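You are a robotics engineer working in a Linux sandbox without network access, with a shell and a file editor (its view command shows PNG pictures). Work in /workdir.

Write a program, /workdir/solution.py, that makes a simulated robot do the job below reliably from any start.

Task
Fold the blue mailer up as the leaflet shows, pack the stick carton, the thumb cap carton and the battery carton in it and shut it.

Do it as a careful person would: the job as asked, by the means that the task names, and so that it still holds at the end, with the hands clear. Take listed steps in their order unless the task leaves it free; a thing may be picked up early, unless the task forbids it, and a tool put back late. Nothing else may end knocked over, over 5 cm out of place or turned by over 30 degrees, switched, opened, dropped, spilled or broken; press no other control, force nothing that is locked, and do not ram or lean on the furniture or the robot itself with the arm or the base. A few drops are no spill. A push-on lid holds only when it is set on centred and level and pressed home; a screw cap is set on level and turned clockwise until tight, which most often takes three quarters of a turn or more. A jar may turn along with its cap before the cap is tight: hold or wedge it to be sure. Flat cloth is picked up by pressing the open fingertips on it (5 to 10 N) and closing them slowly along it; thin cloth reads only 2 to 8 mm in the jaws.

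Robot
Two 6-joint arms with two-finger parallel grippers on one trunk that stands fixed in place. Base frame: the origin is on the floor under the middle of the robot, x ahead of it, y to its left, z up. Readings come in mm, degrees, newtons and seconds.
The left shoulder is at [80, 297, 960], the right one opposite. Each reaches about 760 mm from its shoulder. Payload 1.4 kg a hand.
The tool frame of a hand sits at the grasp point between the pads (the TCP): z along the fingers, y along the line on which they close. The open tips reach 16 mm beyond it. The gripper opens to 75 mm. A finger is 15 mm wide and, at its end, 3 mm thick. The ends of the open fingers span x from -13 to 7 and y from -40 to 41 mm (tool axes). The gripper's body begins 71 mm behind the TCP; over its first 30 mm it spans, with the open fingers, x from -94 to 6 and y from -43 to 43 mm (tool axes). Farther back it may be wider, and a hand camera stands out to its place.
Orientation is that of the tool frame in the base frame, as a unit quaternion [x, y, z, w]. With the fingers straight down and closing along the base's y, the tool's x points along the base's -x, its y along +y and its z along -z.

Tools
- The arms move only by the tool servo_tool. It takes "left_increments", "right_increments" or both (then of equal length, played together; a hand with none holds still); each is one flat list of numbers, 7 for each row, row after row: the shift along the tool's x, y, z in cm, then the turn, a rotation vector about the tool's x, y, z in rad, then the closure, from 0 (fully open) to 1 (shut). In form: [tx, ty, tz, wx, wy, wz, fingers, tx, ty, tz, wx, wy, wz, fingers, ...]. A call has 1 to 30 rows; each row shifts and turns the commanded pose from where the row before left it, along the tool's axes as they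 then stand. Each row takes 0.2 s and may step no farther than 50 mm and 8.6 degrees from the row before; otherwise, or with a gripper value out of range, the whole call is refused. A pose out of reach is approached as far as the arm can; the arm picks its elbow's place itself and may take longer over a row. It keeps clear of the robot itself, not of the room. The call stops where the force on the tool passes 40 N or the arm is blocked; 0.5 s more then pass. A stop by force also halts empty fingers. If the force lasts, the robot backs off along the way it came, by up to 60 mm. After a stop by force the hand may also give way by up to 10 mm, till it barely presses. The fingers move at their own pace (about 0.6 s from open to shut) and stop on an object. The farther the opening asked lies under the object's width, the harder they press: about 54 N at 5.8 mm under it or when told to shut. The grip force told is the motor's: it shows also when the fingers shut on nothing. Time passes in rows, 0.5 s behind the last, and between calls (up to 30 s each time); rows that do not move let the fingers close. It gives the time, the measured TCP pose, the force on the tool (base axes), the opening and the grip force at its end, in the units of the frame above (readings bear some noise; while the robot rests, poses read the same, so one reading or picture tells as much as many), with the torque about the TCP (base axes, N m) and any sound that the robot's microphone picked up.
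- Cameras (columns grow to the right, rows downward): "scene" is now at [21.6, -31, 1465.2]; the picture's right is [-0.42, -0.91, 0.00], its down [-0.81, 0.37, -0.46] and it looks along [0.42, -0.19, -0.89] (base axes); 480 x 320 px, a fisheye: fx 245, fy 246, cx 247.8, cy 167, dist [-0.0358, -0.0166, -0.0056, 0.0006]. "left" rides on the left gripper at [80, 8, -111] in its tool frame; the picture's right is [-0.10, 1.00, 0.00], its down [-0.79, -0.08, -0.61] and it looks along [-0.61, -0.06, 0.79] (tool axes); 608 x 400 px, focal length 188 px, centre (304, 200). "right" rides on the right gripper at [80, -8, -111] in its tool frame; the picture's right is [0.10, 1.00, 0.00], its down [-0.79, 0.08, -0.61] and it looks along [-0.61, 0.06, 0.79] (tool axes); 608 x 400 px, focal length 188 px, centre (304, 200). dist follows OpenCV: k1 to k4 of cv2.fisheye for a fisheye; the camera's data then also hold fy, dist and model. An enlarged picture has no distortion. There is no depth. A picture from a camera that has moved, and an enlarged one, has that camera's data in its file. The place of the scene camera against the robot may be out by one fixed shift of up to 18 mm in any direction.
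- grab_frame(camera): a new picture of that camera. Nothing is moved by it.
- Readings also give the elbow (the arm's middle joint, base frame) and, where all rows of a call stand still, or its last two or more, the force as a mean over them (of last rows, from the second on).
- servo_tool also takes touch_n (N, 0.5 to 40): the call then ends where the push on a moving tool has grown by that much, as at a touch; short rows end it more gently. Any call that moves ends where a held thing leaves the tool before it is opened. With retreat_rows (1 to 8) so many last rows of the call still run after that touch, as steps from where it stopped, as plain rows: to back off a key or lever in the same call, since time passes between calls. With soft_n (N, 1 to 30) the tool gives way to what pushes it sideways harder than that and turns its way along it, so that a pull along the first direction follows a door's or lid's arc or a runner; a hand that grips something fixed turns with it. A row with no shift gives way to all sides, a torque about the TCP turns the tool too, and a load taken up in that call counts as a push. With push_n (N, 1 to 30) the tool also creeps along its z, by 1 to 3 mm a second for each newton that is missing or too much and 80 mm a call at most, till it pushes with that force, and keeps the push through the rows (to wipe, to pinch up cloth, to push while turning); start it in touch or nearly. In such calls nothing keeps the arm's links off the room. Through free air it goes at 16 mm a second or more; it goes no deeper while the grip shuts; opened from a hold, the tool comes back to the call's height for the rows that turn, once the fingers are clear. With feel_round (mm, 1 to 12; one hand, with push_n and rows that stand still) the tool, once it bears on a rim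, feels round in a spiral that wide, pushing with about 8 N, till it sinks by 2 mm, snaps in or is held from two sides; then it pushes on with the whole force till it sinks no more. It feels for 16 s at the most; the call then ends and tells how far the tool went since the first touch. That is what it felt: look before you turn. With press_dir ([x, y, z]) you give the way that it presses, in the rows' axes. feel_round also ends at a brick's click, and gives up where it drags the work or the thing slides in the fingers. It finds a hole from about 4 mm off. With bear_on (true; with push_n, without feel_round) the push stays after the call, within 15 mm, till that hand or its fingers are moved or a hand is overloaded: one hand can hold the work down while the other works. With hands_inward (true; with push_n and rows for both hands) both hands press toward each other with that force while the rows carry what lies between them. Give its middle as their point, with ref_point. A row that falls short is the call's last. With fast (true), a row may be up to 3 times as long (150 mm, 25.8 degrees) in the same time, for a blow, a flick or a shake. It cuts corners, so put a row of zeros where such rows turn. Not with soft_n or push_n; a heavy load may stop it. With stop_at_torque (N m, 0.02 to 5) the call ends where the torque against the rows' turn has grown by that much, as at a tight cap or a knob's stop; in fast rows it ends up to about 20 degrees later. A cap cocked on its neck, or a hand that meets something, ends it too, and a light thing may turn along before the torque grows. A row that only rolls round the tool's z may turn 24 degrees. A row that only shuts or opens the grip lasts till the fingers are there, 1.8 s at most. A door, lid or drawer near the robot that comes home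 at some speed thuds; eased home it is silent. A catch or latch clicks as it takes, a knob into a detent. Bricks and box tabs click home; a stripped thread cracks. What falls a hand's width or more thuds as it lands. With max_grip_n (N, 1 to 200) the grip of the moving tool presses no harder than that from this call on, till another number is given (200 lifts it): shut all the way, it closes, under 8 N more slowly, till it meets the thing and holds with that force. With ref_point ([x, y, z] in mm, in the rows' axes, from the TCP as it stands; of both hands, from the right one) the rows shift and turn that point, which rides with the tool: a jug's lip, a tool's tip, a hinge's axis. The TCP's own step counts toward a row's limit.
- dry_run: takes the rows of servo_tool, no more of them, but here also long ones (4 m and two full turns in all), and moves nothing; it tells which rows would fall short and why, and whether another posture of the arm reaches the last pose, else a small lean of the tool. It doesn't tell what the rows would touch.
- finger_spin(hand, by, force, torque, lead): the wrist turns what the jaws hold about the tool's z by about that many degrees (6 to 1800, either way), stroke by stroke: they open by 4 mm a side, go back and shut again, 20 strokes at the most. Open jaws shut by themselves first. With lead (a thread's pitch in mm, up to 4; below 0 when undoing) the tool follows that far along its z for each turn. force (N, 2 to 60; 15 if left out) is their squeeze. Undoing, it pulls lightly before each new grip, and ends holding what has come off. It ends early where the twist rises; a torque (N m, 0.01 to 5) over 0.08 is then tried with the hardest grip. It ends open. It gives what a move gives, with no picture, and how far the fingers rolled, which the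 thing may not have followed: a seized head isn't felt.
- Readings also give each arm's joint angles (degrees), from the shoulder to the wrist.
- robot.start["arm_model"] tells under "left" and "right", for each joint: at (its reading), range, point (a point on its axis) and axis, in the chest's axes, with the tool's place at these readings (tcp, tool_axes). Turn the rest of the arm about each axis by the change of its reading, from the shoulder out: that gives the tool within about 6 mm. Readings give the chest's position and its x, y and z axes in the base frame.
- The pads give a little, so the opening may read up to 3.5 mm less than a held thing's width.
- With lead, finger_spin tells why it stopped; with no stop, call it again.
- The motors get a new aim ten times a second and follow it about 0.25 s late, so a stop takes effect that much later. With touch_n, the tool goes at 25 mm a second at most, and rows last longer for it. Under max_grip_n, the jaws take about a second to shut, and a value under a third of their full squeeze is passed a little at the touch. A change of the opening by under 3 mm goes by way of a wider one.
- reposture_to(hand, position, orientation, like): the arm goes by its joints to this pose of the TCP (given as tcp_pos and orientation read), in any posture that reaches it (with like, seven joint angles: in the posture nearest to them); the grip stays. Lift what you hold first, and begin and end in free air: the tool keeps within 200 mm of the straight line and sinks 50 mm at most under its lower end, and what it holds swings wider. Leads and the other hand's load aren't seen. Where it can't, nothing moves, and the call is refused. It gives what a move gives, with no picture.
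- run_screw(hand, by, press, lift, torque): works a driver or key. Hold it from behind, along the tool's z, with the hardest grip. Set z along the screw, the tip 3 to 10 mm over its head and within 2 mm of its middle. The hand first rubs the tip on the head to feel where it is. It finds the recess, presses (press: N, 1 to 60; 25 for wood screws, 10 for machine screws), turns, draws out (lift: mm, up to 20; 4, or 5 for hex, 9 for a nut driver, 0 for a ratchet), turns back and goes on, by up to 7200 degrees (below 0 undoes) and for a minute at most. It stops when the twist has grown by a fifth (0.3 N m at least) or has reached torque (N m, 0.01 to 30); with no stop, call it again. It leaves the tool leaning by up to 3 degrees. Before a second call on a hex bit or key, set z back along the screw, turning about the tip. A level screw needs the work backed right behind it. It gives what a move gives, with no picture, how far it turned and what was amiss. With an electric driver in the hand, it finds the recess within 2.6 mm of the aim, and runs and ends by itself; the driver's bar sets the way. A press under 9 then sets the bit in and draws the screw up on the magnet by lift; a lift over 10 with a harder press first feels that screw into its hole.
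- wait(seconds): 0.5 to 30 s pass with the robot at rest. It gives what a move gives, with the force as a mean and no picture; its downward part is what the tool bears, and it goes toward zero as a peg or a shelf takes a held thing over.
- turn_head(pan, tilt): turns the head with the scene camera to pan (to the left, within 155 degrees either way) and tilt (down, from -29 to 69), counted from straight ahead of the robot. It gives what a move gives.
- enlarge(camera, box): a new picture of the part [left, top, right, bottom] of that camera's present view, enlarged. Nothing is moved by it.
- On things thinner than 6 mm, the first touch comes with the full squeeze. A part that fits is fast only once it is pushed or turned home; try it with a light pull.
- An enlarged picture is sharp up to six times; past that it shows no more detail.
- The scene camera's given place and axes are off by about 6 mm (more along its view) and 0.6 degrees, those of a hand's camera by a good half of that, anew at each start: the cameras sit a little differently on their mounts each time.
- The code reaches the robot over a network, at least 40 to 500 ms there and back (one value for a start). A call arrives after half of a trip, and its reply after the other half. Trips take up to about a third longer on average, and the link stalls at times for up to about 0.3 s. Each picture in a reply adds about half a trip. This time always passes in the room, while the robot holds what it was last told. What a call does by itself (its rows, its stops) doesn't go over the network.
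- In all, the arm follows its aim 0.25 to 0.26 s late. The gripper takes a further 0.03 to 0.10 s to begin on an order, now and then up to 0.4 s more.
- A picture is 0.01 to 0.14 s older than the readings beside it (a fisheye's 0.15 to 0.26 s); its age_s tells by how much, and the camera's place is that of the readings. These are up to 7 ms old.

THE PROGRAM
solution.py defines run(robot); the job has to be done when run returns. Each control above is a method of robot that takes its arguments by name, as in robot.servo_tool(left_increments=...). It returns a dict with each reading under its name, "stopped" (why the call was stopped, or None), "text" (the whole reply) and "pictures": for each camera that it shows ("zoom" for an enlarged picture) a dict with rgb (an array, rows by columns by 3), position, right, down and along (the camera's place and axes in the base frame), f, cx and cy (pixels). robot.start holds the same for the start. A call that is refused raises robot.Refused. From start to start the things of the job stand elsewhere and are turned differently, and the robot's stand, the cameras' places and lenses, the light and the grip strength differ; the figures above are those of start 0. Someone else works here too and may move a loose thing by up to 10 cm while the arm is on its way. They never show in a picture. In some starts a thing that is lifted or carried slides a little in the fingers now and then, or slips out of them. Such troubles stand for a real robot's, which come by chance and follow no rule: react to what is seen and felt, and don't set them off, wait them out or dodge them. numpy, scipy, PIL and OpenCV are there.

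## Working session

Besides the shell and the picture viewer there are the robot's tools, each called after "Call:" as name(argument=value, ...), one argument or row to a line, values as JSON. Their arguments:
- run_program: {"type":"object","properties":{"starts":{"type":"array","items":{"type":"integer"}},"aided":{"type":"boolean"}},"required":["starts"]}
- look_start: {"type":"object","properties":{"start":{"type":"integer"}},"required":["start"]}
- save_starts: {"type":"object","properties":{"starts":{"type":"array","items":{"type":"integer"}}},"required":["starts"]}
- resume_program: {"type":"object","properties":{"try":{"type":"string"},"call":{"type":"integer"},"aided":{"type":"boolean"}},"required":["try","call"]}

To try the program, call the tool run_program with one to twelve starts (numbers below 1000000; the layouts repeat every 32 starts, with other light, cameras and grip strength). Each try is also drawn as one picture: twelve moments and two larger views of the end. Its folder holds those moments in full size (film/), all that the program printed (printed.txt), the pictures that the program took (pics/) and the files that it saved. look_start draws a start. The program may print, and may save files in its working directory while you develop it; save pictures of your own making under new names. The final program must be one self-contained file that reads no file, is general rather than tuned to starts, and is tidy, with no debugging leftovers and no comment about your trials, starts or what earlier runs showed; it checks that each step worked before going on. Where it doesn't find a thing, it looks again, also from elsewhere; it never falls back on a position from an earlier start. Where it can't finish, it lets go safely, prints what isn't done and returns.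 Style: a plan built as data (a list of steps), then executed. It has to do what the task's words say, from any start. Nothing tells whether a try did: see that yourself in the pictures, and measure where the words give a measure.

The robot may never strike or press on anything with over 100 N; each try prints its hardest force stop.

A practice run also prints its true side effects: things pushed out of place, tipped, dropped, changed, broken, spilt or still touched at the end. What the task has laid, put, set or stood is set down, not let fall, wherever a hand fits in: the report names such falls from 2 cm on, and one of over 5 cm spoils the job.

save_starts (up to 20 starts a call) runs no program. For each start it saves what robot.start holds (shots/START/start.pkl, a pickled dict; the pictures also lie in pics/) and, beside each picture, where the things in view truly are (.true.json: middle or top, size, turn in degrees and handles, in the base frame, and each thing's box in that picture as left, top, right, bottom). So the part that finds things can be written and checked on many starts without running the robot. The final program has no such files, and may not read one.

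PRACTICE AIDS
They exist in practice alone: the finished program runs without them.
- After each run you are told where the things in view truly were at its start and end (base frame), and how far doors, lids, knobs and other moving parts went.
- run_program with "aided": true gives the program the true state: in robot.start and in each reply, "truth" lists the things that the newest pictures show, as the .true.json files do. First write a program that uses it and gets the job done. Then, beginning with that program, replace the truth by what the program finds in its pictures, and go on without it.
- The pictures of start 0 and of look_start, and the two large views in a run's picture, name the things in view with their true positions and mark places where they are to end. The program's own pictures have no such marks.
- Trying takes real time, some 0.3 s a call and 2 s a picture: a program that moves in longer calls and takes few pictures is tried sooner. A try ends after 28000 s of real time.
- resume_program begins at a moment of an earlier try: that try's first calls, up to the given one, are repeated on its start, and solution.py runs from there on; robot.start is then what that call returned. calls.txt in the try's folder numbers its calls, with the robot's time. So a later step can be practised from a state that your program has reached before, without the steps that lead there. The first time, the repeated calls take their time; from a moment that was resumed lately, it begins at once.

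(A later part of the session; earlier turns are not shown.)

Call:
run_program(
  starts=[0,1,3,5,7,9,10,13,16,20,25,29],
  aided=true,
)

```text
start 0: the program ran to its end; ended at 360 s after 147 calls; force stops 0; side effects: spares box is still touched; picture: runs/100_start0/film.png
truly, at the start (base frame, mm): blue mailer middle [409.0, 176.0, 741.0], turned -119.0 degrees; stick carton middle [423.0, -62.0, 748.0], turned 119.0 degrees; blue mailer inside top [413.0, 174.0, 743.0], turned -119.0 degrees; thumb cap carton middle [695.0, -47.0, 748.0], turned 136.0 degrees; battery carton middle [540.0, -68.0, 748.0], turned -167.0 degrees; blue mailer front wall middle [333.0, 218.0, 741.0], turned to 0.0 degrees (shut 90.0, open 0.0); blue mailer left front ear middle [386.0, 312.0, 741.0], turned to -0.0 degrees (shut 90.0, open 0.0); blue mailer left outer wall middle [469.0, 285.0, 741.0], turned to -0.0 degrees (shut 90.0, open 0.0); blue mailer left wall top middle [488.0, 319.0, 741.0], turned to -0.0 degrees (shut 90.0, open 0.0); blue mailer right front ear middle [282.0, 123.0, 741.0], turned to -0.0 degrees (shut 90.0, open 0.0); blue mailer right inner wall middle [312.0, 0.0, 741.0], turned to -0.0 degrees (shut 90.0, open 0.0); blue mailer back wall middle [486.0, 134.0, 741.0], turned to -0.0 degrees (shut 90.0, open 0.0); blue mailer left inner wall middle [506.0, 352.0, 741.0], turned to -0.0 degrees (shut 90.0, open 0.0); blue mailer left back ear middle [536.0, 229.0, 741.0], turned to 0.0 degrees (shut 90.0, open 0.0); blue mailer right outer wall middle [349.0, 67.0, 741.0], turned to -0.0 degrees (shut 90.0, open 0.0); blue mailer right wall top middle [331.0, 33.0, 741.0], turned to -0.0 degrees (shut 90.0, open 0.0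)
truly, at the end (base frame, mm): blue mailer middle [404.0, 52.0, 741.0], turned -111.0 degrees; stick carton middle [503.0, -199.0, 748.0], turned 0.0 degrees; blue mailer inside top [408.0, 51.0, 743.0], turned -111.0 degrees; thumb cap carton middle [703.0, -52.0, 748.0], turned 148.0 degrees; battery carton middle [484.0, -146.0, 748.0], turned 160.0 degrees; blue mailer right outer wall middle [361.0, -64.0, 742.0], turned to 0.0 degrees (shut 90.0, open 0.0); blue mailer right back ear middle [447.0, -79.0, 742.0], turned to 0.7 degrees (shut 90.0, open 0.0); blue mailer right wall top middle [347.0, -100.0, 742.0], turned to 0.2 degrees (shut 90.0, open 0.0); blue mailer right front ear middle [286.0, -19.0, 742.0], turned to 0.2 degrees (shut 90.0, open 0.0); blue mailer back wall middle [486.0, 22.0, 742.0], turned to 0.0 degrees (shut 90.0, open 0.0); blue mailer front wall middle [323.0, 83.0, 742.0], turned to 0.0 degrees (shut 90.0, open 0.0); blue mailer right inner wall middle [334.0, -136.0, 742.0], turned to 0.0 degrees (shut 90.0, open 0.0); blue mailer right lid wing middle [529.0, -105.0, 742.0], turned to 0.8 degrees (shut 90.0, open 0.0); blue mailer lid middle [566.0, -8.0, 742.0], turned to -0.0 degrees (shut 90.0, open 0.0); blue mailer left back ear middle [522.0, 123.0, 742.0], turned to 0.3 degrees (shut 90.0, open 0.0); blue mailer left outer wall middle [448.0, 168.0, 742.0], turned to 0.0 degrees (shut 90.0, open 0.0)
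truly, parts that move: blue mailer front wall turns from 90 (shut) to 0 (open) degrees: 0 at the start, 0 to 0.4 on the way, 0 at the end; blue mailer left front ear turns from 90 (shut) to 0 (open) degrees: -0 at the start, -0 to 0.3 on the way, 0.2 at the end; blue mailer left outer wall turns from 90 (shut) to 0 (open) degrees: -0 at the start, -0 to 0.6 on the way, 0 at the end; blue mailer left wall top turns from 90 (shut) to 0 (open) degrees: -0 at the start, -0 to 0.2 on the way, 0.1 at the end; blue mailer right front ear turns from 90 (shut) to 0 (open) degrees: -0 at the start, -0 to 0.2 on the way, 0.2 at the end; blue mailer right inner wall turns from 90 (shut) to 0 (open) degrees: -0 at the start, -0 to -0 on the way, 0 at the end; blue mailer back wall turns from 90 (shut) to 0 (open) degrees: -0 at the start, -0 to 0.1 on the way, 0 at the end; blue mailer left inner wall turns from 90 (shut) to 0 (open) degrees: -0 at the start, -0.1 to -0 on the way, -0 at the end
5 lift the front wall's edge stopped in row 23 (right hand): the arm was blocked (hand on something outside); the commanded pose is now the measured one

start 1: the program ran to its end; ended at 322 s after 129 calls; force stops 0; side effects: spares box is still touched; picture: runs/100_start1/film.png
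truly, at the start (base frame, mm): blue mailer middle [354.0, 169.0, 741.0], turned -89.0 degrees; stick carton middle [537.0, -88.0, 748.0], turned -109.0 degrees; blue mailer inside top [358.0, 169.0, 743.0], turned -89.0 degrees; thumb cap carton middle [358.0, -127.0, 748.0], turned -134.0 degrees; battery carton middle [449.0, -27.0, 748.0], turned 172.0 degrees; blue mailer front wall middle [267.0, 167.0, 741.0], turned to 0.0 degrees (shut 90.0, open 0.0); blue mailer right front ear middle [270.0, 60.0, 741.0], turned to -0.0 degrees (shut 90.0, open 0.0); blue mailer right outer wall middle [355.0, 45.0, 741.0], turned to -0.0 degrees (shut 90.0, open 0.0); blue mailer right inner wall middle [357.0, -32.0, 741.0], turned to -0.0 degrees (shut 90.0, open 0.0); blue mailer left front ear middle [266.0, 275.0, 741.0], turned to -0.0 degrees (shut 90.0, open 0.0); blue mailer right wall top middle [356.0, 6.0, 741.0], turned to -0.0 degrees (shut 90.0, open 0.0); blue mailer back wall middle [441.0, 170.0, 741.0], turned to -0.0 degrees (shut 90.0, open 0.0); blue mailer right back ear middle [441.0, 62.0, 741.0], turned to 0.0 degrees (shut 90.0, open 0.0); blue mailer left outer wall middle [352.0, 293.0, 741.0], turned to -0.0 degrees (shut 90.0, open 0.0); blue mailer left back ear middle [437.0, 278.0, 741.0], turned to 0.0 degrees (shut 90.0, open 0.0); blue mailer left wall top middle [351.0, 332.0, 741.0], turned to -0.0 degrees (shut 90.0, open 0.0)
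truly, at the end (base frame, mm): blue mailer middle [412.0, 68.0, 741.0], turned -105.0 degrees; blue mailer inside top [416.0, 67.0, 743.0], turned -105.0 degrees; thumb cap carton middle [584.0, -152.0, 748.0], turned 180.0 degrees; battery carton middle [644.0, -154.0, 748.0], turned 180.0 degrees; blue mailer right outer wall middle [379.0, -52.0, 742.0], turned to 0.0 degrees (shut 90.0, open 0.0); blue mailer right wall top middle [369.0, -89.0, 742.0], turned to 0.2 degrees (shut 90.0, open 0.0); blue mailer right back ear middle [466.0, -58.0, 742.0], turned to 0.1 degrees (shut 90.0, open 0.0); blue mailer right front ear middle [302.0, -14.0, 749.0], turned to 0.1 degrees (shut 90.0, open 0.0); blue mailer back wall middle [496.0, 45.0, 741.0], turned to -0.0 degrees (shut 90.0, open 0.0); blue mailer front wall middle [329.0, 90.0, 749.0], turned to 13.0 degrees (shut 90.0, open 0.0); blue mailer right inner wall middle [359.0, -126.0, 742.0], turned to 0.0 degrees (shut 90.0, open 0.0); blue mailer right lid wing middle [551.0, -76.0, 742.0], turned to 0.0 degrees (shut 90.0, open 0.0); blue mailer lid middle [578.0, 23.0, 742.0], turned to 0.0 degrees (shut 90.0, open 0.0); blue mailer left outer wall middle [444.0, 188.0, 741.0], turned to -0.0 degrees (shut 90.0, open 0.0); blue mailer left back ear middle [522.0, 150.0, 742.0], turned to 0.3 degrees (shut 90.0, open 0.0); blue mailer left front ear middle [358.0, 194.0, 749.0], turned to 0.0 degrees (shut 90.0, open 0.0)
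truly, parts that move: blue mailer front wall turns from 90 (shut) to 0 (open) degrees: 0 at the start, 0 to 13 on the way, 13 at the end; blue mailer right front ear turns from 90 (shut) to 0 (open) degrees: -0 at the start, -0 to 0.1 on the way, 0.1 at the end; blue mailer right outer wall turns from 90 (shut) to 0 (open) degrees: -0 at the start, -0 to -0 on the way, 0 at the end; blue mailer right inner wall turns from 90 (shut) to 0 (open) degrees: -0 at the start, -0 to 0.1 on the way, 0 at the end; blue mailer left front ear turns from 90 (shut) to 0 (open) degrees: -0 at the start, -0 to 0.1 on the way, 0 at the end; blue mailer right wall top turns from 90 (shut) to 0 (open) degrees: -0 at the start, -0 to 0.2 on the way, 0.2 at the end; blue mailer back wall turns from 90 (shut) to 0 (open) degrees: -0 at the start, -0 to 0.1 on the way, -0 at the end; blue mailer right back ear turns from 90 (shut) to 0 (open) degrees: 0 at the start, 0 to 0.1 on the way, 0.1 at the end
5 lift the front wall's edge stopped in row 23 (right hand): the arm was blocked (hand on something outside); the commanded pose is now the measured one

start 3: the program ran to its end; ended at 823 s after 260 calls; force stops 0; side effects: spares box right back ear is still touched; spares box right front ear is still touched; picture: runs/100_start3/film.png
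truly, at the start (base frame, mm): blue mailer middle [429.0, 134.0, 741.0], turned -85.0 degrees; stick carton middle [584.0, -113.0, 748.0], turned 144.0 degrees; blue mailer inside top [433.0, 134.0, 743.0], turned -85.0 degrees; thumb cap carton middle [436.0, -159.0, 748.0], turned -103.0 degrees; battery carton middle [299.0, -177.0, 748.0], turned -157.0 degrees; blue mailer front wall middle [343.0, 126.0, 741.0], turned to 0.0 degrees (shut 90.0, open 0.0); blue mailer right inner wall middle [447.0, -66.0, 741.0], turned to -0.0 degrees (shut 90.0, open 0.0); blue mailer right front ear middle [354.0, 19.0, 741.0], turned to -0.0 degrees (shut 90.0, open 0.0); blue mailer right wall top middle [444.0, -28.0, 741.0], turned to -0.0 degrees (shut 90.0, open 0.0); blue mailer left front ear middle [334.0, 233.0, 741.0], turned to -0.0 degrees (shut 90.0, open 0.0); blue mailer right outer wall middle [440.0, 11.0, 741.0], turned to -0.0 degrees (shut 90.0, open 0.0); blue mailer left outer wall middle [418.0, 257.0, 741.0], turned to -0.0 degrees (shut 90.0, open 0.0); blue mailer left wall top middle [414.0, 296.0, 741.0], turned to -0.0 degrees (shut 90.0, open 0.0); blue mailer back wall middle [516.0, 142.0, 741.0], turned to -0.0 degrees (shut 90.0, open 0.0); blue mailer right back ear middle [524.0, 35.0, 741.0], turned to 0.0 degrees (shut 90.0, open 0.0); blue mailer left inner wall middle [411.0, 334.0, 741.0], turned to -0.0 degrees (shut 90.0, open 0.0)
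truly, at the end (base frame, mm): blue mailer middle [359.0, 21.0, 742.0], turned -94.0 degrees; stick carton middle [533.0, -118.0, 748.0], turned 179.0 degrees; blue mailer inside top [363.0, 21.0, 743.0], turned -94.0 degrees; thumb cap carton middle [560.0, -201.0, 748.0], turned -180.0 degrees; battery carton middle [498.0, -202.0, 748.0], turned -180.0 degrees; blue mailer right back ear middle [385.0, -67.0, 778.0], turned to 86.4 degrees (shut 90.0, open 0.0); blue mailer right front ear middle [324.0, -68.0, 775.0], turned to 73.4 degrees (shut 90.0, open 0.0); blue mailer right outer wall middle [351.0, -103.0, 742.0], turned to 0.3 degrees (shut 90.0, open 0.0); blue mailer right wall top middle [348.0, -142.0, 742.0], turned to 0.8 degrees (shut 90.0, open 0.0); blue mailer back wall middle [413.0, 18.0, 778.0], turned to 84.1 degrees (shut 90.0, open 0.0); blue mailer right lid wing middle [416.0, -86.0, 862.0], turned to 0.4 degrees (shut 90.0, open 0.0); blue mailer front wall middle [308.0, 24.0, 777.0], turned to 91.5 degrees (shut 90.0, open 0.0); blue mailer right inner wall middle [346.0, -179.0, 743.0], turned to 0.3 degrees (shut 90.0, open 0.0); blue mailer lid middle [423.0, 17.0, 863.0], turned to -1.3 degrees (shut 90.0, open 0.0); blue mailer left back ear middle [396.0, 105.0, 778.0], turned to 86.9 degrees (shut 90.0, open 0.0); blue mailer left front ear middle [336.0, 108.0, 775.0], turned to 89.6 degrees (shut 90.0, open 0.0)
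truly, parts that move: blue mailer front wall turns from 90 (shut) to 0 (open) degrees: 0 at the start, -48.6 to 149.1 on the way, 91.5 at the end; blue mailer right inner wall turns from 90 (shut) to 0 (open) degrees: -0 at the start, -0 to 0.4 on the way, 0.3 at the end; blue mailer right front ear turns from 90 (shut) to 0 (open) degrees: -0 at the start, -29.8 to 170 on the way, 73.4 at the end; blue mailer right wall top turns from 90 (shut) to 0 (open) degrees: -0 at the start, -0 to 2.1 on the way, 0.8 at the end; blue mailer left front ear turns from 90 (shut) to 0 (open) degrees: -0 at the start, -29.8 to 153.5 on the way, 89.6 at the end; blue mailer right outer wall turns from 90 (shut) to 0 (open) degrees: -0 at the start, -2.9 to 4.3 on the way, 0.3 at the end; blue mailer left outer wall turns from 90 (shut) to 0 (open) degrees: -0 at the start, -2.9 to 90.3 on the way, 68.8 at the end; blue mailer left wall top turns from 90 (shut) to 0 (open) degrees: -0 at the start, -0 to 84 on the way, 56.4 at the end
15 roll the left wall over a pose was out of reach

start 5: the program ran to its end; ended at 353 s after 147 calls; force stops 0; side effects: spares box is still touched; picture: runs/100_start5/film.png
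truly, at the start (base frame, mm): blue mailer middle [400.0, 146.0, 741.0], turned -82.0 degrees; stick carton middle [622.0, -54.0, 748.0], turned 52.0 degrees; blue mailer inside top [404.0, 147.0, 743.0], turned -82.0 degrees; thumb cap carton middle [446.0, -167.0, 748.0], turned 96.0 degrees; battery carton middle [380.0, -129.0, 748.0], turned -108.0 degrees; blue mailer front wall middle [314.0, 133.0, 741.0], turned to 0.0 degrees (shut 90.0, open 0.0); blue mailer left front ear middle [300.0, 240.0, 741.0], turned to -0.0 degrees (shut 90.0, open 0.0); blue mailer right front ear middle [331.0, 27.0, 741.0], turned to -0.0 degrees (shut 90.0, open 0.0); blue mailer left outer wall middle [382.0, 269.0, 741.0], turned to -0.0 degrees (shut 90.0, open 0.0); blue mailer right inner wall middle [430.0, -53.0, 741.0], turned to -0.0 degrees (shut 90.0, open 0.0); blue mailer left wall top middle [376.0, 307.0, 741.0], turned to -0.0 degrees (shut 90.0, open 0.0); blue mailer right wall top middle [424.0, -15.0, 741.0], turned to -0.0 degrees (shut 90.0, open 0.0); blue mailer right outer wall middle [418.0, 23.0, 741.0], turned to -0.0 degrees (shut 90.0, open 0.0); blue mailer back wall middle [486.0, 159.0, 741.0], turned to -0.0 degrees (shut 90.0, open 0.0); blue mailer left back ear middle [469.0, 265.0, 741.0], turned to 0.0 degrees (shut 90.0, open 0.0); blue mailer left inner wall middle [371.0, 345.0, 741.0], turned to -0.0 degrees (shut 90.0, open 0.0)
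truly, at the end (base frame, mm): blue mailer middle [400.0, 61.0, 741.0], turned -100.0 degrees; stick carton middle [604.0, -200.0, 748.0], turned -1.0 degrees; blue mailer inside top [404.0, 60.0, 743.0], turned -100.0 degrees; thumb cap carton middle [543.0, -150.0, 748.0], turned 93.0 degrees; blue mailer right outer wall middle [377.0, -61.0, 741.0], turned to 0.0 degrees (shut 90.0, open 0.0); blue mailer right back ear middle [464.0, -60.0, 742.0], turned to 0.1 degrees (shut 90.0, open 0.0); blue mailer right wall top middle [370.0, -99.0, 742.0], turned to 0.2 degrees (shut 90.0, open 0.0); blue mailer right front ear middle [296.0, -30.0, 745.0], turned to 0.0 degrees (shut 90.0, open 0.0); blue mailer back wall middle [485.0, 45.0, 742.0], turned to 0.0 degrees (shut 90.0, open 0.0); blue mailer front wall middle [315.0, 77.0, 745.0], turned to 6.1 degrees (shut 90.0, open 0.0); blue mailer right inner wall middle [364.0, -136.0, 742.0], turned to 0.0 degrees (shut 90.0, open 0.0); blue mailer right lid wing middle [550.0, -71.0, 742.0], turned to 0.0 degrees (shut 90.0, open 0.0); blue mailer lid middle [569.0, 30.0, 742.0], turned to -0.0 degrees (shut 90.0, open 0.0); blue mailer left back ear middle [503.0, 152.0, 742.0], turned to 0.3 degrees (shut 90.0, open 0.0); blue mailer left outer wall middle [422.0, 183.0, 742.0], turned to 0.0 degrees (shut 90.0, open 0.0); blue mailer left front ear middle [335.0, 182.0, 745.0], turned to 0.0 degrees (shut 90.0, open 0.0)
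truly, parts that move: blue mailer front wall turns from 90 (shut) to 0 (open) degrees: 0 at the start, 0 to 6.1 on the way, 6.1 at the end; blue mailer left front ear turns from 90 (shut) to 0 (open) degrees: -0 at the start, -0 to 0.1 on the way, 0 at the end; blue mailer right front ear turns from 90 (shut) to 0 (open) degrees: -0 at the start, -0 to -0 on the way, 0 at the end; blue mailer left outer wall turns from 90 (shut) to 0 (open) degrees: -0 at the start, -0 to 0.7 on the way, 0 at the end; blue mailer right inner wall turns from 90 (shut) to 0 (open) degrees: -0 at the start, -0 to -0 on the way, 0 at the end; blue mailer left wall top turns from 90 (shut) to 0 (open) degrees: -0 at the start, -0 to 0.1 on the way, -0 at the end; blue mailer right wall top turns from 90 (shut) to 0 (open) degrees: -0 at the start, -0 to 0.3 on the way, 0.2 at the end; blue mailer right outer wall turns from 90 (shut) to 0 (open) degrees: -0 at the start, -0 to 0.1 on the way, 0 at the end
5 lift the front wall's edge stopped in row 23 (right hand): the arm was blocked (hand on something outside); the commanded pose is now the measured one

start 7: the program ran to its end; ended at 673 s after 237 calls; force stops 1, the hardest at 40 N; side effects: spares box left side is still touched; spares box left inner is still touched; picture: runs/100_start7/film.png
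truly, at the start (base frame, mm): blue mailer middle [468.0, 223.0, 741.0], turned -95.0 degrees; stick carton middle [353.0, -16.0, 748.0], turned -48.0 degrees; blue mailer inside top [472.0, 223.0, 743.0], turned -95.0 degrees; thumb cap carton middle [478.0, -85.0, 748.0], turned -127.0 degrees; battery carton middle [350.0, -105.0, 748.0], turned -60.0 degrees; blue mailer right inner wall middle [450.0, 23.0, 741.0], turned to -0.0 degrees (shut 90.0, open 0.0); blue mailer right wall top middle [454.0, 61.0, 741.0], turned to -0.0 degrees (shut 90.0, open 0.0); blue mailer right front ear middle [373.0, 123.0, 741.0], turned to -0.0 degrees (shut 90.0, open 0.0); blue mailer front wall middle [381.0, 231.0, 741.0], turned to 0.0 degrees (shut 90.0, open 0.0); blue mailer right outer wall middle [457.0, 100.0, 741.0], turned to -0.0 degrees (shut 90.0, open 0.0); blue mailer left front ear middle [392.0, 338.0, 741.0], turned to -0.0 degrees (shut 90.0, open 0.0); blue mailer right back ear middle [544.0, 109.0, 741.0], turned to 0.0 degrees (shut 90.0, open 0.0); blue mailer left outer wall middle [479.0, 347.0, 741.0], turned to -0.0 degrees (shut 90.0, open 0.0); blue mailer back wall middle [555.0, 216.0, 741.0], turned to -0.0 degrees (shut 90.0, open 0.0); blue mailer left wall top middle [482.0, 386.0, 741.0], turned to -0.0 degrees (shut 90.0, open 0.0); blue mailer right lid wing middle [630.0, 106.0, 741.0], turned to 0.0 degrees (shut 90.0, open 0.0)
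truly, at the end (base frame, mm): blue mailer middle [379.0, 12.0, 742.0], turned -88.0 degrees; stick carton middle [584.0, -152.0, 748.0], turned -179.0 degrees; blue mailer inside top [383.0, 12.0, 743.0], turned -88.0 degrees; thumb cap carton middle [620.0, -79.0, 748.0], turned -179.0 degrees; battery carton middle [509.0, -151.0, 748.0], turned -179.0 degrees; blue mailer left front ear middle [342.0, 95.0, 778.0], turned to 89.5 degrees (shut 90.0, open 0.0); blue mailer left inner wall middle [375.0, 93.0, 779.0], turned to 98.2 degrees (shut 90.0, open 0.0); blue mailer left outer wall middle [375.0, 100.0, 777.0], turned to 90.0 degrees (shut 90.0, open 0.0); blue mailer left wall top middle [375.0, 96.0, 813.0], turned to 82.1 degrees (shut 90.0, open 0.0); blue mailer left back ear middle [404.0, 98.0, 776.0], turned to 89.5 degrees (shut 90.0, open 0.0); blue mailer front wall middle [323.0, 9.0, 776.0], turned to 82.4 degrees (shut 90.0, open 0.0); blue mailer left lid wing middle [425.0, 117.0, 862.0], turned to 0.2 degrees (shut 90.0, open 0.0); blue mailer back wall middle [430.0, 14.0, 778.0], turned to 90.1 degrees (shut 90.0, open 0.0); blue mailer lid middle [429.0, 14.0, 863.0], turned to 0.1 degrees (shut 90.0, open 0.0); blue mailer right front ear middle [349.0, -73.0, 778.0], turned to 94.7 degrees (shut 90.0, open 0.0); blue mailer right back ear middle [411.0, -75.0, 776.0], turned to 82.9 degrees (shut 90.0, open 0.0)
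truly, parts that move: blue mailer right inner wall turns from 90 (shut) to 0 (open) degrees: -0 at the start, -1.6 to 6.1 on the way, 1.3 at the end; blue mailer right wall top turns from 90 (shut) to 0 (open) degrees: -0 at the start, -1.6 to 7 on the way, 1.3 at the end; blue mailer right front ear turns from 90 (shut) to 0 (open) degrees: -0 at the start, -53 to 163.6 on the way, 94.7 at the end; blue mailer front wall turns from 90 (shut) to 0 (open) degrees: 0 at the start, -48.8 to 155.4 on the way, 82.4 at the end; blue mailer right outer wall turns from 90 (shut) to 0 (open) degrees: -0 at the start, -2.5 to 58.5 on the way, 58.5 at the end; blue mailer left front ear turns from 90 (shut) to 0 (open) degrees: -0 at the start, -53 to 163.4 on the way, 89.5 at the end; blue mailer right back ear turns from 90 (shut) to 0 (open) degrees: 0 at the start, 0 to 143.1 on the way, 82.9 at the end; blue mailer left outer wall turns from 90 (shut) to 0 (open) degrees: -0 at the start, -2.9 to 90.3 on the way, 90 at the end
17 roll the right wall over a pose was out of reach

start 9: the program ran to its end; ended at 391 s after 153 calls; force stops 0; side effects: spares box is still touched; picture: runs/100_start9/film.png
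truly, at the start (base frame, mm): blue mailer middle [460.0, 208.0, 741.0], turned -78.0 degrees; stick carton middle [478.0, -94.0, 748.0], turned 116.0 degrees; blue mailer inside top [463.0, 209.0, 743.0], turned -78.0 degrees; thumb cap carton middle [622.0, 16.0, 748.0], turned -96.0 degrees; battery carton middle [579.0, -106.0, 748.0], turned 85.0 degrees; blue mailer left front ear middle [353.0, 295.0, 741.0], turned to -0.0 degrees (shut 90.0, open 0.0); blue mailer front wall middle [375.0, 190.0, 741.0], turned to 0.0 degrees (shut 90.0, open 0.0); blue mailer left outer wall middle [433.0, 329.0, 741.0], turned to -0.0 degrees (shut 90.0, open 0.0); blue mailer left wall top middle [425.0, 367.0, 741.0], turned to -0.0 degrees (shut 90.0, open 0.0); blue mailer right front ear middle [399.0, 85.0, 741.0], turned to -0.0 degrees (shut 90.0, open 0.0); blue mailer left inner wall middle [417.0, 404.0, 741.0], turned to -0.0 degrees (shut 90.0, open 0.0); blue mailer left back ear middle [520.0, 332.0, 741.0], turned to 0.0 degrees (shut 90.0, open 0.0); blue mailer right outer wall middle [486.0, 87.0, 741.0], turned to -0.0 degrees (shut 90.0, open 0.0); blue mailer back wall middle [545.0, 227.0, 741.0], turned to -0.0 degrees (shut 90.0, open 0.0); blue mailer right wall top middle [494.0, 49.0, 741.0], turned to -0.0 degrees (shut 90.0, open 0.0); blue mailer right back ear middle [566.0, 121.0, 741.0], turned to 0.0 degrees (shut 90.0, open 0.0)
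truly, at the end (base frame, mm): blue mailer middle [433.0, 62.0, 741.0], turned -102.0 degrees; stick carton middle [635.0, -149.0, 748.0], turned 2.0 degrees; blue mailer inside top [437.0, 62.0, 743.0], turned -102.0 degrees; thumb cap carton middle [650.0, -86.0, 748.0], turned -178.0 degrees; battery carton middle [522.0, -150.0, 748.0], turned 0.0 degrees; blue mailer right outer wall middle [407.0, -59.0, 742.0], turned to 0.0 degrees (shut 90.0, open 0.0); blue mailer right back ear middle [494.0, -61.0, 742.0], turned to 0.2 degrees (shut 90.0, open 0.0); blue mailer right wall top middle [399.0, -97.0, 742.0], turned to 0.3 degrees (shut 90.0, open 0.0); blue mailer right front ear middle [330.0, -26.0, 756.0], turned to 0.1 degrees (shut 90.0, open 0.0); blue mailer back wall middle [518.0, 44.0, 741.0], turned to -0.0 degrees (shut 90.0, open 0.0); blue mailer front wall middle [351.0, 80.0, 756.0], turned to 24.5 degrees (shut 90.0, open 0.0); blue mailer right inner wall middle [391.0, -134.0, 742.0], turned to 0.0 degrees (shut 90.0, open 0.0); blue mailer right lid wing middle [579.0, -74.0, 742.0], turned to 0.1 degrees (shut 90.0, open 0.0); blue mailer lid middle [602.0, 26.0, 742.0], turned to 0.1 degrees (shut 90.0, open 0.0); blue mailer left outer wall middle [459.0, 184.0, 742.0], turned to 0.0 degrees (shut 90.0, open 0.0); blue mailer left back ear middle [539.0, 150.0, 742.0], turned to 0.3 degrees (shut 90.0, open 0.0)
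truly, parts that move: blue mailer left front ear turns from 90 (shut) to 0 (open) degrees: -0 at the start, -0 to 0.3 on the way, 0.3 at the end; blue mailer front wall turns from 90 (shut) to 0 (open) degrees: 0 at the start, -0.1 to 24.6 on the way, 24.5 at the end; blue mailer left outer wall turns from 90 (shut) to 0 (open) degrees: -0 at the start, -0 to 0.5 on the way, 0 at the end; blue mailer left wall top turns from 90 (shut) to 0 (open) degrees: -0 at the start, -0 to 0.1 on the way, -0 at the end; blue mailer right front ear turns from 90 (shut) to 0 (open) degrees: -0 at the start, -0 to 0.1 on the way, 0.1 at the end; blue mailer left inner wall turns from 90 (shut) to 0 (open) degrees: -0 at the start, -0 to -0 on the way, -0 at the end; blue mailer left back ear turns from 90 (shut) to 0 (open) degrees: 0 at the start, 0 to 0.4 on the way, 0.3 at the end; blue mailer right outer wall turns from 90 (shut) to 0 (open) degrees: -0 at the start, -0 to -0 on the way, 0 at the end
5 lift the front wall's edge stopped in row 23 (right hand): the arm was blocked (hand on something outside); the commanded pose is now the measured one

start 10: the program ran to its end; ended at 356 s after 162 calls; force stops 0; side effects: spares box is still touched; picture: runs/100_start10/film.png
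truly, at the start (base frame, mm): blue mailer middle [397.0, 264.0, 741.0], turned -64.0 degrees; stick carton middle [379.0, 35.0, 748.0], turned -57.0 degrees; blue mailer inside top [400.0, 266.0, 743.0], turned -64.0 degrees; thumb cap carton middle [607.0, 49.0, 748.0], turned -13.0 degrees; battery carton middle [585.0, -53.0, 748.0], turned 18.0 degrees; blue mailer front wall middle [318.0, 227.0, 741.0], turned to 0.0 degrees (shut 90.0, open 0.0); blue mailer left front ear middle [273.0, 324.0, 741.0], turned to -0.0 degrees (shut 90.0, open 0.0); blue mailer left outer wall middle [343.0, 376.0, 741.0], turned to -0.0 degrees (shut 90.0, open 0.0); blue mailer right front ear middle [366.0, 130.0, 741.0], turned to -0.0 degrees (shut 90.0, open 0.0); blue mailer left wall top middle [326.0, 411.0, 741.0], turned to -0.0 degrees (shut 90.0, open 0.0); blue mailer right outer wall middle [450.0, 152.0, 741.0], turned to -0.0 degrees (shut 90.0, open 0.0); blue mailer back wall middle [475.0, 302.0, 741.0], turned to -0.0 degrees (shut 90.0, open 0.0); blue mailer left back ear middle [427.0, 398.0, 741.0], turned to 0.0 degrees (shut 90.0, open 0.0); blue mailer left inner wall middle [310.0, 445.0, 741.0], turned to -0.0 degrees (shut 90.0, open 0.0); blue mailer right wall top middle [467.0, 117.0, 741.0], turned to -0.0 degrees (shut 90.0, open 0.0); blue mailer right back ear middle [520.0, 204.0, 741.0], turned to 0.0 degrees (shut 90.0, open 0.0)
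truly, at the end (base frame, mm): blue mailer middle [396.0, 85.0, 741.0], turned -100.0 degrees; stick carton middle [509.0, -113.0, 748.0], turned -165.0 degrees; blue mailer inside top [400.0, 84.0, 743.0], turned -100.0 degrees; thumb cap carton middle [638.0, -105.0, 748.0], turned 1.0 degrees; battery carton middle [572.0, -105.0, 748.0], turned 1.0 degrees; blue mailer right outer wall middle [375.0, -38.0, 742.0], turned to 0.0 degrees (shut 90.0, open 0.0); blue mailer right back ear middle [462.0, -36.0, 742.0], turned to 0.2 degrees (shut 90.0, open 0.0); blue mailer right wall top middle [368.0, -76.0, 742.0], turned to 0.3 degrees (shut 90.0, open 0.0); blue mailer right front ear middle [293.0, -7.0, 742.0], turned to 0.1 degrees (shut 90.0, open 0.0); blue mailer back wall middle [482.0, 70.0, 742.0], turned to 0.0 degrees (shut 90.0, open 0.0); blue mailer front wall middle [310.0, 99.0, 742.0], turned to 0.1 degrees (shut 90.0, open 0.0); blue mailer right inner wall middle [362.0, -113.0, 742.0], turned to 0.1 degrees (shut 90.0, open 0.0); blue mailer right lid wing middle [547.0, -46.0, 742.0], turned to 0.1 degrees (shut 90.0, open 0.0); blue mailer lid middle [566.0, 55.0, 742.0], turned to -0.0 degrees (shut 90.0, open 0.0); blue mailer left back ear middle [498.0, 176.0, 742.0], turned to 0.3 degrees (shut 90.0, open 0.0); blue mailer left outer wall middle [417.0, 207.0, 742.0], turned to 0.0 degrees (shut 90.0, open 0.0)
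truly, parts that move: blue mailer front wall turns from 90 (shut) to 0 (open) degrees: 0 at the start, 0 to 0.9 on the way, 0.1 at the end; blue mailer left front ear turns from 90 (shut) to 0 (open) degrees: -0 at the start, -0 to 0.1 on the way, 0.1 at the end; blue mailer left outer wall turns from 90 (shut) to 0 (open) degrees: -0 at the start, -0 to 0.2 on the way, 0 at the end; blue mailer right front ear turns from 90 (shut) to 0 (open) degrees: -0 at the start, -0 to 0.1 on the way, 0.1 at the end; blue mailer left wall top turns from 90 (shut) to 0 (open) degrees: -0 at the start, -0 to 0.2 on the way, 0.1 at the end; blue mailer right outer wall turns from 90 (shut) to 0 (open) degrees: -0 at the start, -0 to 0.1 on the way, 0 at the end; blue mailer back wall turns from 90 (shut) to 0 (open) degrees: -0 at the start, -0 to -0 on the way, 0 at the end; blue mailer left back ear turns from 90 (shut) to 0 (open) degrees: 0 at the start, 0 to 0.3 on the way, 0.3 at the end
5 lift the front wall's edge stopped in row 23 (right hand): the arm was blocked (hand on something outside); the commanded pose is now the measured one

start 13: the program ran to its end; ended at 411 s after 153 calls; force stops 0; side effects: spares box is still touched; picture: runs/100_start13/film.png
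truly, at the start (base frame, mm): blue mailer middle [452.0, 245.0, 741.0], turned -115.0 degrees; stick carton middle [478.0, 10.0, 748.0], turned -55.0 degrees; blue mailer inside top [455.0, 243.0, 743.0], turned -115.0 degrees; thumb cap carton middle [450.0, -126.0, 748.0], turned -134.0 degrees; battery carton middle [645.0, -27.0, 748.0], turned 172.0 degrees; blue mailer right front ear middle [328.0, 184.0, 741.0], turned to -0.0 degrees (shut 90.0, open 0.0); blue mailer front wall middle [373.0, 282.0, 741.0], turned to 0.0 degrees (shut 90.0, open 0.0); blue mailer right outer wall middle [398.0, 133.0, 741.0], turned to -0.0 degrees (shut 90.0, open 0.0); blue mailer right wall top middle [382.0, 98.0, 741.0], turned to -0.0 degrees (shut 90.0, open 0.0); blue mailer right inner wall middle [365.0, 63.0, 741.0], turned to -0.0 degrees (shut 90.0, open 0.0); blue mailer left front ear middle [421.0, 379.0, 741.0], turned to -0.0 degrees (shut 90.0, open 0.0); blue mailer right back ear middle [483.0, 111.0, 741.0], turned to 0.0 degrees (shut 90.0, open 0.0); blue mailer back wall middle [530.0, 207.0, 741.0], turned to -0.0 degrees (shut 90.0, open 0.0); blue mailer left outer wall middle [505.0, 357.0, 741.0], turned to -0.0 degrees (shut 90.0, open 0.0); blue mailer left wall top middle [522.0, 392.0, 741.0], turned to -0.0 degrees (shut 90.0, open 0.0); blue mailer left back ear middle [575.0, 305.0, 741.0], turned to 0.0 degrees (shut 90.0, open 0.0)
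truly, at the end (base frame, mm): blue mailer middle [398.0, 59.0, 741.0], turned -105.0 degrees; stick carton middle [622.0, -153.0, 748.0], turned 179.0 degrees; blue mailer inside top [402.0, 58.0, 743.0], turned -105.0 degrees; thumb cap carton middle [489.0, -154.0, 748.0], turned 179.0 degrees; battery carton middle [552.0, -151.0, 748.0], turned 180.0 degrees; blue mailer right outer wall middle [367.0, -61.0, 742.0], turned to 0.0 degrees (shut 90.0, open 0.0); blue mailer right back ear middle [453.0, -67.0, 742.0], turned to 0.1 degrees (shut 90.0, open 0.0); blue mailer right wall top middle [357.0, -98.0, 742.0], turned to 0.3 degrees (shut 90.0, open 0.0); blue mailer right front ear middle [288.0, -23.0, 742.0], turned to 0.1 degrees (shut 90.0, open 0.0); blue mailer back wall middle [483.0, 37.0, 742.0], turned to 0.0 degrees (shut 90.0, open 0.0); blue mailer front wall middle [314.0, 81.0, 742.0], turned to 0.4 degrees (shut 90.0, open 0.0); blue mailer right inner wall middle [347.0, -135.0, 742.0], turned to -0.1 degrees (shut 90.0, open 0.0); blue mailer right lid wing middle [538.0, -84.0, 742.0], turned to 0.1 degrees (shut 90.0, open 0.0); blue mailer lid middle [565.0, 15.0, 742.0], turned to -0.0 degrees (shut 90.0, open 0.0); blue mailer left outer wall middle [430.0, 179.0, 741.0], turned to -0.0 degrees (shut 90.0, open 0.0); blue mailer left back ear middle [508.0, 142.0, 742.0], turned to 0.3 degrees (shut 90.0, open 0.0)
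truly, parts that move: blue mailer right front ear turns from 90 (shut) to 0 (open) degrees: -0 at the start, -0 to 0.1 on the way, 0.1 at the end; blue mailer front wall turns from 90 (shut) to 0 (open) degrees: 0 at the start, 0 to 1 on the way, 0.4 at the end; blue mailer right outer wall turns from 90 (shut) to 0 (open) degrees: -0 at the start, -0 to 0.1 on the way, 0 at the end; blue mailer right wall top turns from 90 (shut) to 0 (open) degrees: -0 at the start, -0 to 0.3 on the way, 0.3 at the end; blue mailer right inner wall turns from 90 (shut) to 0 (open) degrees: -0 at the start, -0.1 to -0 on the way, -0.1 at the end; blue mailer left front ear turns from 90 (shut) to 0 (open) degrees: -0 at the start, -0 to -0 on the way, 0 at the end; blue mailer right back ear turns from 90 (shut) to 0 (open) degrees: 0 at the start, 0 to 0.1 on the way, 0.1 at the end; blue mailer back wall turns from 90 (shut) to 0 (open) degrees: -0 at the start, -0 to 0.1 on the way, 0 at the end
5 lift the front wall's edge stopped in row 23 (right hand): the arm was blocked (hand on something outside); the commanded pose is now the measured one

start 16: the program ran to its end; ended at 344 s after 140 calls; force stops 0; side effects: spares box is still touched; picture: runs/100_start16/film.png
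truly, at the start (base frame, mm): blue mailer middle [449.0, 59.0, 741.0], turned -62.0 degrees; stick carton middle [658.0, -178.0, 748.0], turned 69.0 degrees; blue mailer inside top [453.0, 61.0, 743.0], turned -62.0 degrees; thumb cap carton middle [534.0, -217.0, 748.0], turned -104.0 degrees; battery carton middle [453.0, -211.0, 748.0], turned -49.0 degrees; blue mailer left front ear middle [323.0, 113.0, 741.0], turned to -0.0 degrees (shut 90.0, open 0.0); blue mailer front wall middle [373.0, 18.0, 741.0], turned to 0.0 degrees (shut 90.0, open 0.0); blue mailer left outer wall middle [391.0, 168.0, 741.0], turned to -0.0 degrees (shut 90.0, open 0.0); blue mailer left wall top middle [372.0, 202.0, 741.0], turned to -0.0 degrees (shut 90.0, open 0.0); blue mailer right front ear middle [425.0, -77.0, 741.0], turned to -0.0 degrees (shut 90.0, open 0.0); blue mailer left inner wall middle [354.0, 235.0, 741.0], turned to -0.0 degrees (shut 90.0, open 0.0); blue mailer right inner wall middle [545.0, -118.0, 741.0], turned to -0.0 degrees (shut 90.0, open 0.0); blue mailer left back ear middle [474.0, 194.0, 741.0], turned to 0.0 degrees (shut 90.0, open 0.0); blue mailer right outer wall middle [508.0, -50.0, 741.0], turned to -0.0 degrees (shut 90.0, open 0.0); blue mailer back wall middle [526.0, 100.0, 741.0], turned to -0.0 degrees (shut 90.0, open 0.0); blue mailer right back ear middle [576.0, 5.0, 741.0], turned to 0.0 degrees (shut 90.0, open 0.0)
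truly, at the end (base frame, mm): blue mailer middle [436.0, 59.0, 742.0], turned -102.0 degrees; stick carton middle [658.0, -178.0, 748.0], turned 69.0 degrees; blue mailer inside top [440.0, 58.0, 743.0], turned -102.0 degrees; thumb cap carton middle [534.0, -217.0, 748.0], turned -104.0 degrees; blue mailer right outer wall middle [409.0, -62.0, 742.0], turned to 0.1 degrees (shut 90.0, open 0.0); blue mailer right wall top middle [401.0, -100.0, 742.0], turned to 0.4 degrees (shut 90.0, open 0.0); blue mailer right back ear middle [497.0, -65.0, 742.0], turned to 0.1 degrees (shut 90.0, open 0.0); blue mailer right front ear middle [329.0, -28.0, 742.0], turned to 0.1 degrees (shut 90.0, open 0.0); blue mailer back wall middle [521.0, 40.0, 742.0], turned to -0.0 degrees (shut 90.0, open 0.0); blue mailer front wall middle [351.0, 77.0, 742.0], turned to 0.0 degrees (shut 90.0, open 0.0); blue mailer right inner wall middle [393.0, -137.0, 742.0], turned to 0.1 degrees (shut 90.0, open 0.0); blue mailer right lid wing middle [582.0, -78.0, 742.0], turned to 0.0 degrees (shut 90.0, open 0.0); blue mailer lid middle [604.0, 22.0, 741.0], turned to 0.0 degrees (shut 90.0, open 0.0); blue mailer left outer wall middle [462.0, 180.0, 742.0], turned to 0.0 degrees (shut 90.0, open 0.0); blue mailer left back ear middle [542.0, 146.0, 742.0], turned to 0.3 degrees (shut 90.0, open 0.0); blue mailer left front ear middle [375.0, 182.0, 742.0], turned to 0.0 degrees (shut 90.0, open 0.0)
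truly, parts that move: blue mailer left front ear turns from 90 (shut) to 0 (open) degrees: -0 at the start, -0 to -0 on the way, 0 at the end; blue mailer front wall turns from 90 (shut) to 0 (open) degrees: 0 at the start, 0 to 1 on the way, 0 at the end; blue mailer left outer wall turns from 90 (shut) to 0 (open) degrees: -0 at the start, -0 to 0.5 on the way, 0 at the end; blue mailer left wall top turns from 90 (shut) to 0 (open) degrees: -0 at the start, -0 to -0 on the way, -0 at the end; blue mailer right front ear turns from 90 (shut) to 0 (open) degrees: -0 at the start, -0 to 0.1 on the way, 0.1 at the end; blue mailer left inner wall turns from 90 (shut) to 0 (open) degrees: -0 at the start, -0 to -0 on the way, 0 at the end; blue mailer right inner wall turns from 90 (shut) to 0 (open) degrees: -0 at the start, -0 to 0.1 on the way, 0.1 at the end; blue mailer left back ear turns from 90 (shut) to 0 (open) degrees: 0 at the start, 0 to 0.4 on the way, 0.3 at the end
5 lift the front wall's edge stopped in row 23 (right hand): the arm was blocked (hand on something outside); the commanded pose is now the measured one

start 20: the program ran to its end; ended at 373 s after 134 calls; force stops 0; side effects: spares box is still touched; picture: runs/100_start20/film.png
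truly, at the start (base frame, mm): blue mailer middle [371.0, 124.0, 741.0], turned -77.0 degrees; stick carton middle [353.0, -146.0, 748.0], turned 77.0 degrees; blue mailer inside top [375.0, 125.0, 743.0], turned -77.0 degrees; thumb cap carton middle [280.0, -86.0, 748.0], turned 89.0 degrees; battery carton middle [537.0, -58.0, 748.0], turned 136.0 degrees; blue mailer front wall middle [287.0, 104.0, 741.0], turned to 0.0 degrees (shut 90.0, open 0.0); blue mailer left front ear middle [263.0, 209.0, 741.0], turned to -0.0 degrees (shut 90.0, open 0.0); blue mailer right front ear middle [312.0, 0.0, 741.0], turned to -0.0 degrees (shut 90.0, open 0.0); blue mailer right inner wall middle [417.0, -71.0, 741.0], turned to -0.0 degrees (shut 90.0, open 0.0); blue mailer left outer wall middle [343.0, 245.0, 741.0], turned to -0.0 degrees (shut 90.0, open 0.0); blue mailer right wall top middle [408.0, -34.0, 741.0], turned to -0.0 degrees (shut 90.0, open 0.0); blue mailer right outer wall middle [399.0, 3.0, 741.0], turned to -0.0 degrees (shut 90.0, open 0.0); blue mailer back wall middle [456.0, 144.0, 741.0], turned to -0.0 degrees (shut 90.0, open 0.0); blue mailer left wall top middle [334.0, 283.0, 741.0], turned to -0.0 degrees (shut 90.0, open 0.0); blue mailer left back ear middle [430.0, 249.0, 741.0], turned to 0.0 degrees (shut 90.0, open 0.0); blue mailer left inner wall middle [325.0, 320.0, 741.0], turned to -0.0 degrees (shut 90.0, open 0.0)
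truly, at the end (base frame, mm): blue mailer middle [423.0, 64.0, 741.0], turned -105.0 degrees; stick carton middle [559.0, -153.0, 748.0], turned 0.0 degrees; blue mailer inside top [426.0, 63.0, 743.0], turned -105.0 degrees; battery carton middle [625.0, -153.0, 748.0], turned -180.0 degrees; blue mailer right outer wall middle [391.0, -56.0, 741.0], turned to 0.0 degrees (shut 90.0, open 0.0); blue mailer right back ear middle [478.0, -62.0, 742.0], turned to 0.1 degrees (shut 90.0, open 0.0); blue mailer right wall top middle [381.0, -93.0, 742.0], turned to 0.5 degrees (shut 90.0, open 0.0); blue mailer right front ear middle [312.0, -18.0, 742.0], turned to 0.0 degrees (shut 90.0, open 0.0); blue mailer back wall middle [507.0, 42.0, 741.0], turned to -0.0 degrees (shut 90.0, open 0.0); blue mailer front wall middle [339.0, 86.0, 742.0], turned to 0.2 degrees (shut 90.0, open 0.0); blue mailer right inner wall middle [371.0, -130.0, 742.0], turned to 0.1 degrees (shut 90.0, open 0.0); blue mailer right lid wing middle [562.0, -79.0, 742.0], turned to 0.0 degrees (shut 90.0, open 0.0); blue mailer lid middle [589.0, 20.0, 741.0], turned to 0.0 degrees (shut 90.0, open 0.0); blue mailer left outer wall middle [454.0, 184.0, 741.0], turned to -0.0 degrees (shut 90.0, open 0.0); blue mailer left back ear middle [533.0, 147.0, 742.0], turned to 0.3 degrees (shut 90.0, open 0.0); blue mailer left front ear middle [367.0, 190.0, 742.0], turned to 0.1 degrees (shut 90.0, open 0.0)
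truly, parts that move: blue mailer front wall turns from 90 (shut) to 0 (open) degrees: 0 at the start, 0 to 0.2 on the way, 0.2 at the end; blue mailer left front ear turns from 90 (shut) to 0 (open) degrees: -0 at the start, -0 to 0.1 on the way, 0.1 at the end; blue mailer right front ear turns from 90 (shut) to 0 (open) degrees: -0 at the start, -0 to -0 on the way, 0 at the end; blue mailer right inner wall turns from 90 (shut) to 0 (open) degrees: -0 at the start, -0 to 0.1 on the way, 0.1 at the end; blue mailer left outer wall turns from 90 (shut) to 0 (open) degrees: -0 at the start, -0 to 0.1 on the way, -0 at the end; blue mailer right wall top turns from 90 (shut) to 0 (open) degrees: -0 at the start, -0 to 0.5 on the way, 0.5 at the end; blue mailer right outer wall turns from 90 (shut) to 0 (open) degrees: -0 at the start, -0 to -0 on the way, 0 at the end; blue mailer back wall turns from 90 (shut) to 0 (open) degrees: -0 at the start, -0 to -0 on the way, -0 at the end
5 lift the front wall's edge stopped in row 23 (right hand): the arm was blocked (hand on something outside); the commanded pose is now the measured one

start 25: the program ran to its end; ended at 276 s after 118 calls; force stops 0; side effects: none; picture: runs/100_start25/film.png
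truly, at the start (base frame, mm): blue mailer middle [384.0, 150.0, 741.0], turned -86.0 degrees; stick carton middle [513.0, -55.0, 748.0], turned -1.0 degrees; blue mailer inside top [388.0, 150.0, 743.0], turned -86.0 degrees; thumb cap carton middle [320.0, -68.0, 748.0], turned -86.0 degrees; battery carton middle [527.0, -133.0, 748.0], turned -160.0 degrees; blue mailer left outer wall middle [375.0, 274.0, 741.0], turned to -0.0 degrees (shut 90.0, open 0.0); blue mailer right inner wall middle [398.0, -50.0, 741.0], turned to -0.0 degrees (shut 90.0, open 0.0); blue mailer left front ear middle [290.0, 251.0, 741.0], turned to -0.0 degrees (shut 90.0, open 0.0); blue mailer left wall top middle [372.0, 313.0, 741.0], turned to -0.0 degrees (shut 90.0, open 0.0); blue mailer front wall middle [297.0, 144.0, 741.0], turned to -0.0 degrees (shut 90.0, open 0.0); blue mailer right wall top middle [396.0, -12.0, 741.0], turned to -0.0 degrees (shut 90.0, open 0.0); blue mailer left back ear middle [461.0, 264.0, 741.0], turned to 0.0 degrees (shut 90.0, open 0.0); blue mailer left inner wall middle [369.0, 350.0, 741.0], turned to -0.0 degrees (shut 90.0, open 0.0); blue mailer back wall middle [471.0, 157.0, 741.0], turned to -0.0 degrees (shut 90.0, open 0.0); blue mailer right front ear middle [306.0, 36.0, 741.0], turned to -0.0 degrees (shut 90.0, open 0.0); blue mailer right outer wall middle [393.0, 26.0, 741.0], turned to -0.0 degrees (shut 90.0, open 0.0)
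truly, at the end (base frame, mm): blue mailer middle [394.0, 71.0, 742.0], turned -103.0 degrees; stick carton middle [584.0, -200.0, 748.0], turned 1.0 degrees; blue mailer inside top [398.0, 70.0, 743.0], turned -103.0 degrees; battery carton middle [526.0, -134.0, 748.0], turned -160.0 degrees; blue mailer right outer wall middle [367.0, -50.0, 741.0], turned to -0.0 degrees (shut 90.0, open 0.0); blue mailer right front ear middle [287.0, -15.0, 746.0], turned to 0.0 degrees (shut 90.0, open 0.0); blue mailer right wall top middle [358.0, -88.0, 742.0], turned to 0.3 degrees (shut 90.0, open 0.0); blue mailer right back ear middle [454.0, -53.0, 742.0], turned to 0.1 degrees (shut 90.0, open 0.0); blue mailer front wall middle [310.0, 90.0, 746.0], turned to 7.3 degrees (shut 90.0, open 0.0); blue mailer back wall middle [479.0, 51.0, 742.0], turned to 0.0 degrees (shut 90.0, open 0.0); blue mailer right inner wall middle [350.0, -125.0, 742.0], turned to 0.1 degrees (shut 90.0, open 0.0); blue mailer right lid wing middle [539.0, -68.0, 742.0], turned to 0.0 degrees (shut 90.0, open 0.0); blue mailer lid middle [562.0, 32.0, 742.0], turned to -0.0 degrees (shut 90.0, open 0.0); blue mailer left outer wall middle [422.0, 192.0, 742.0], turned to 0.0 degrees (shut 90.0, open 0.0); blue mailer left front ear middle [335.0, 195.0, 746.0], turned to 0.2 degrees (shut 90.0, open 0.0); blue mailer left back ear middle [501.0, 157.0, 742.0], turned to 0.4 degrees (shut 90.0, open 0.0)
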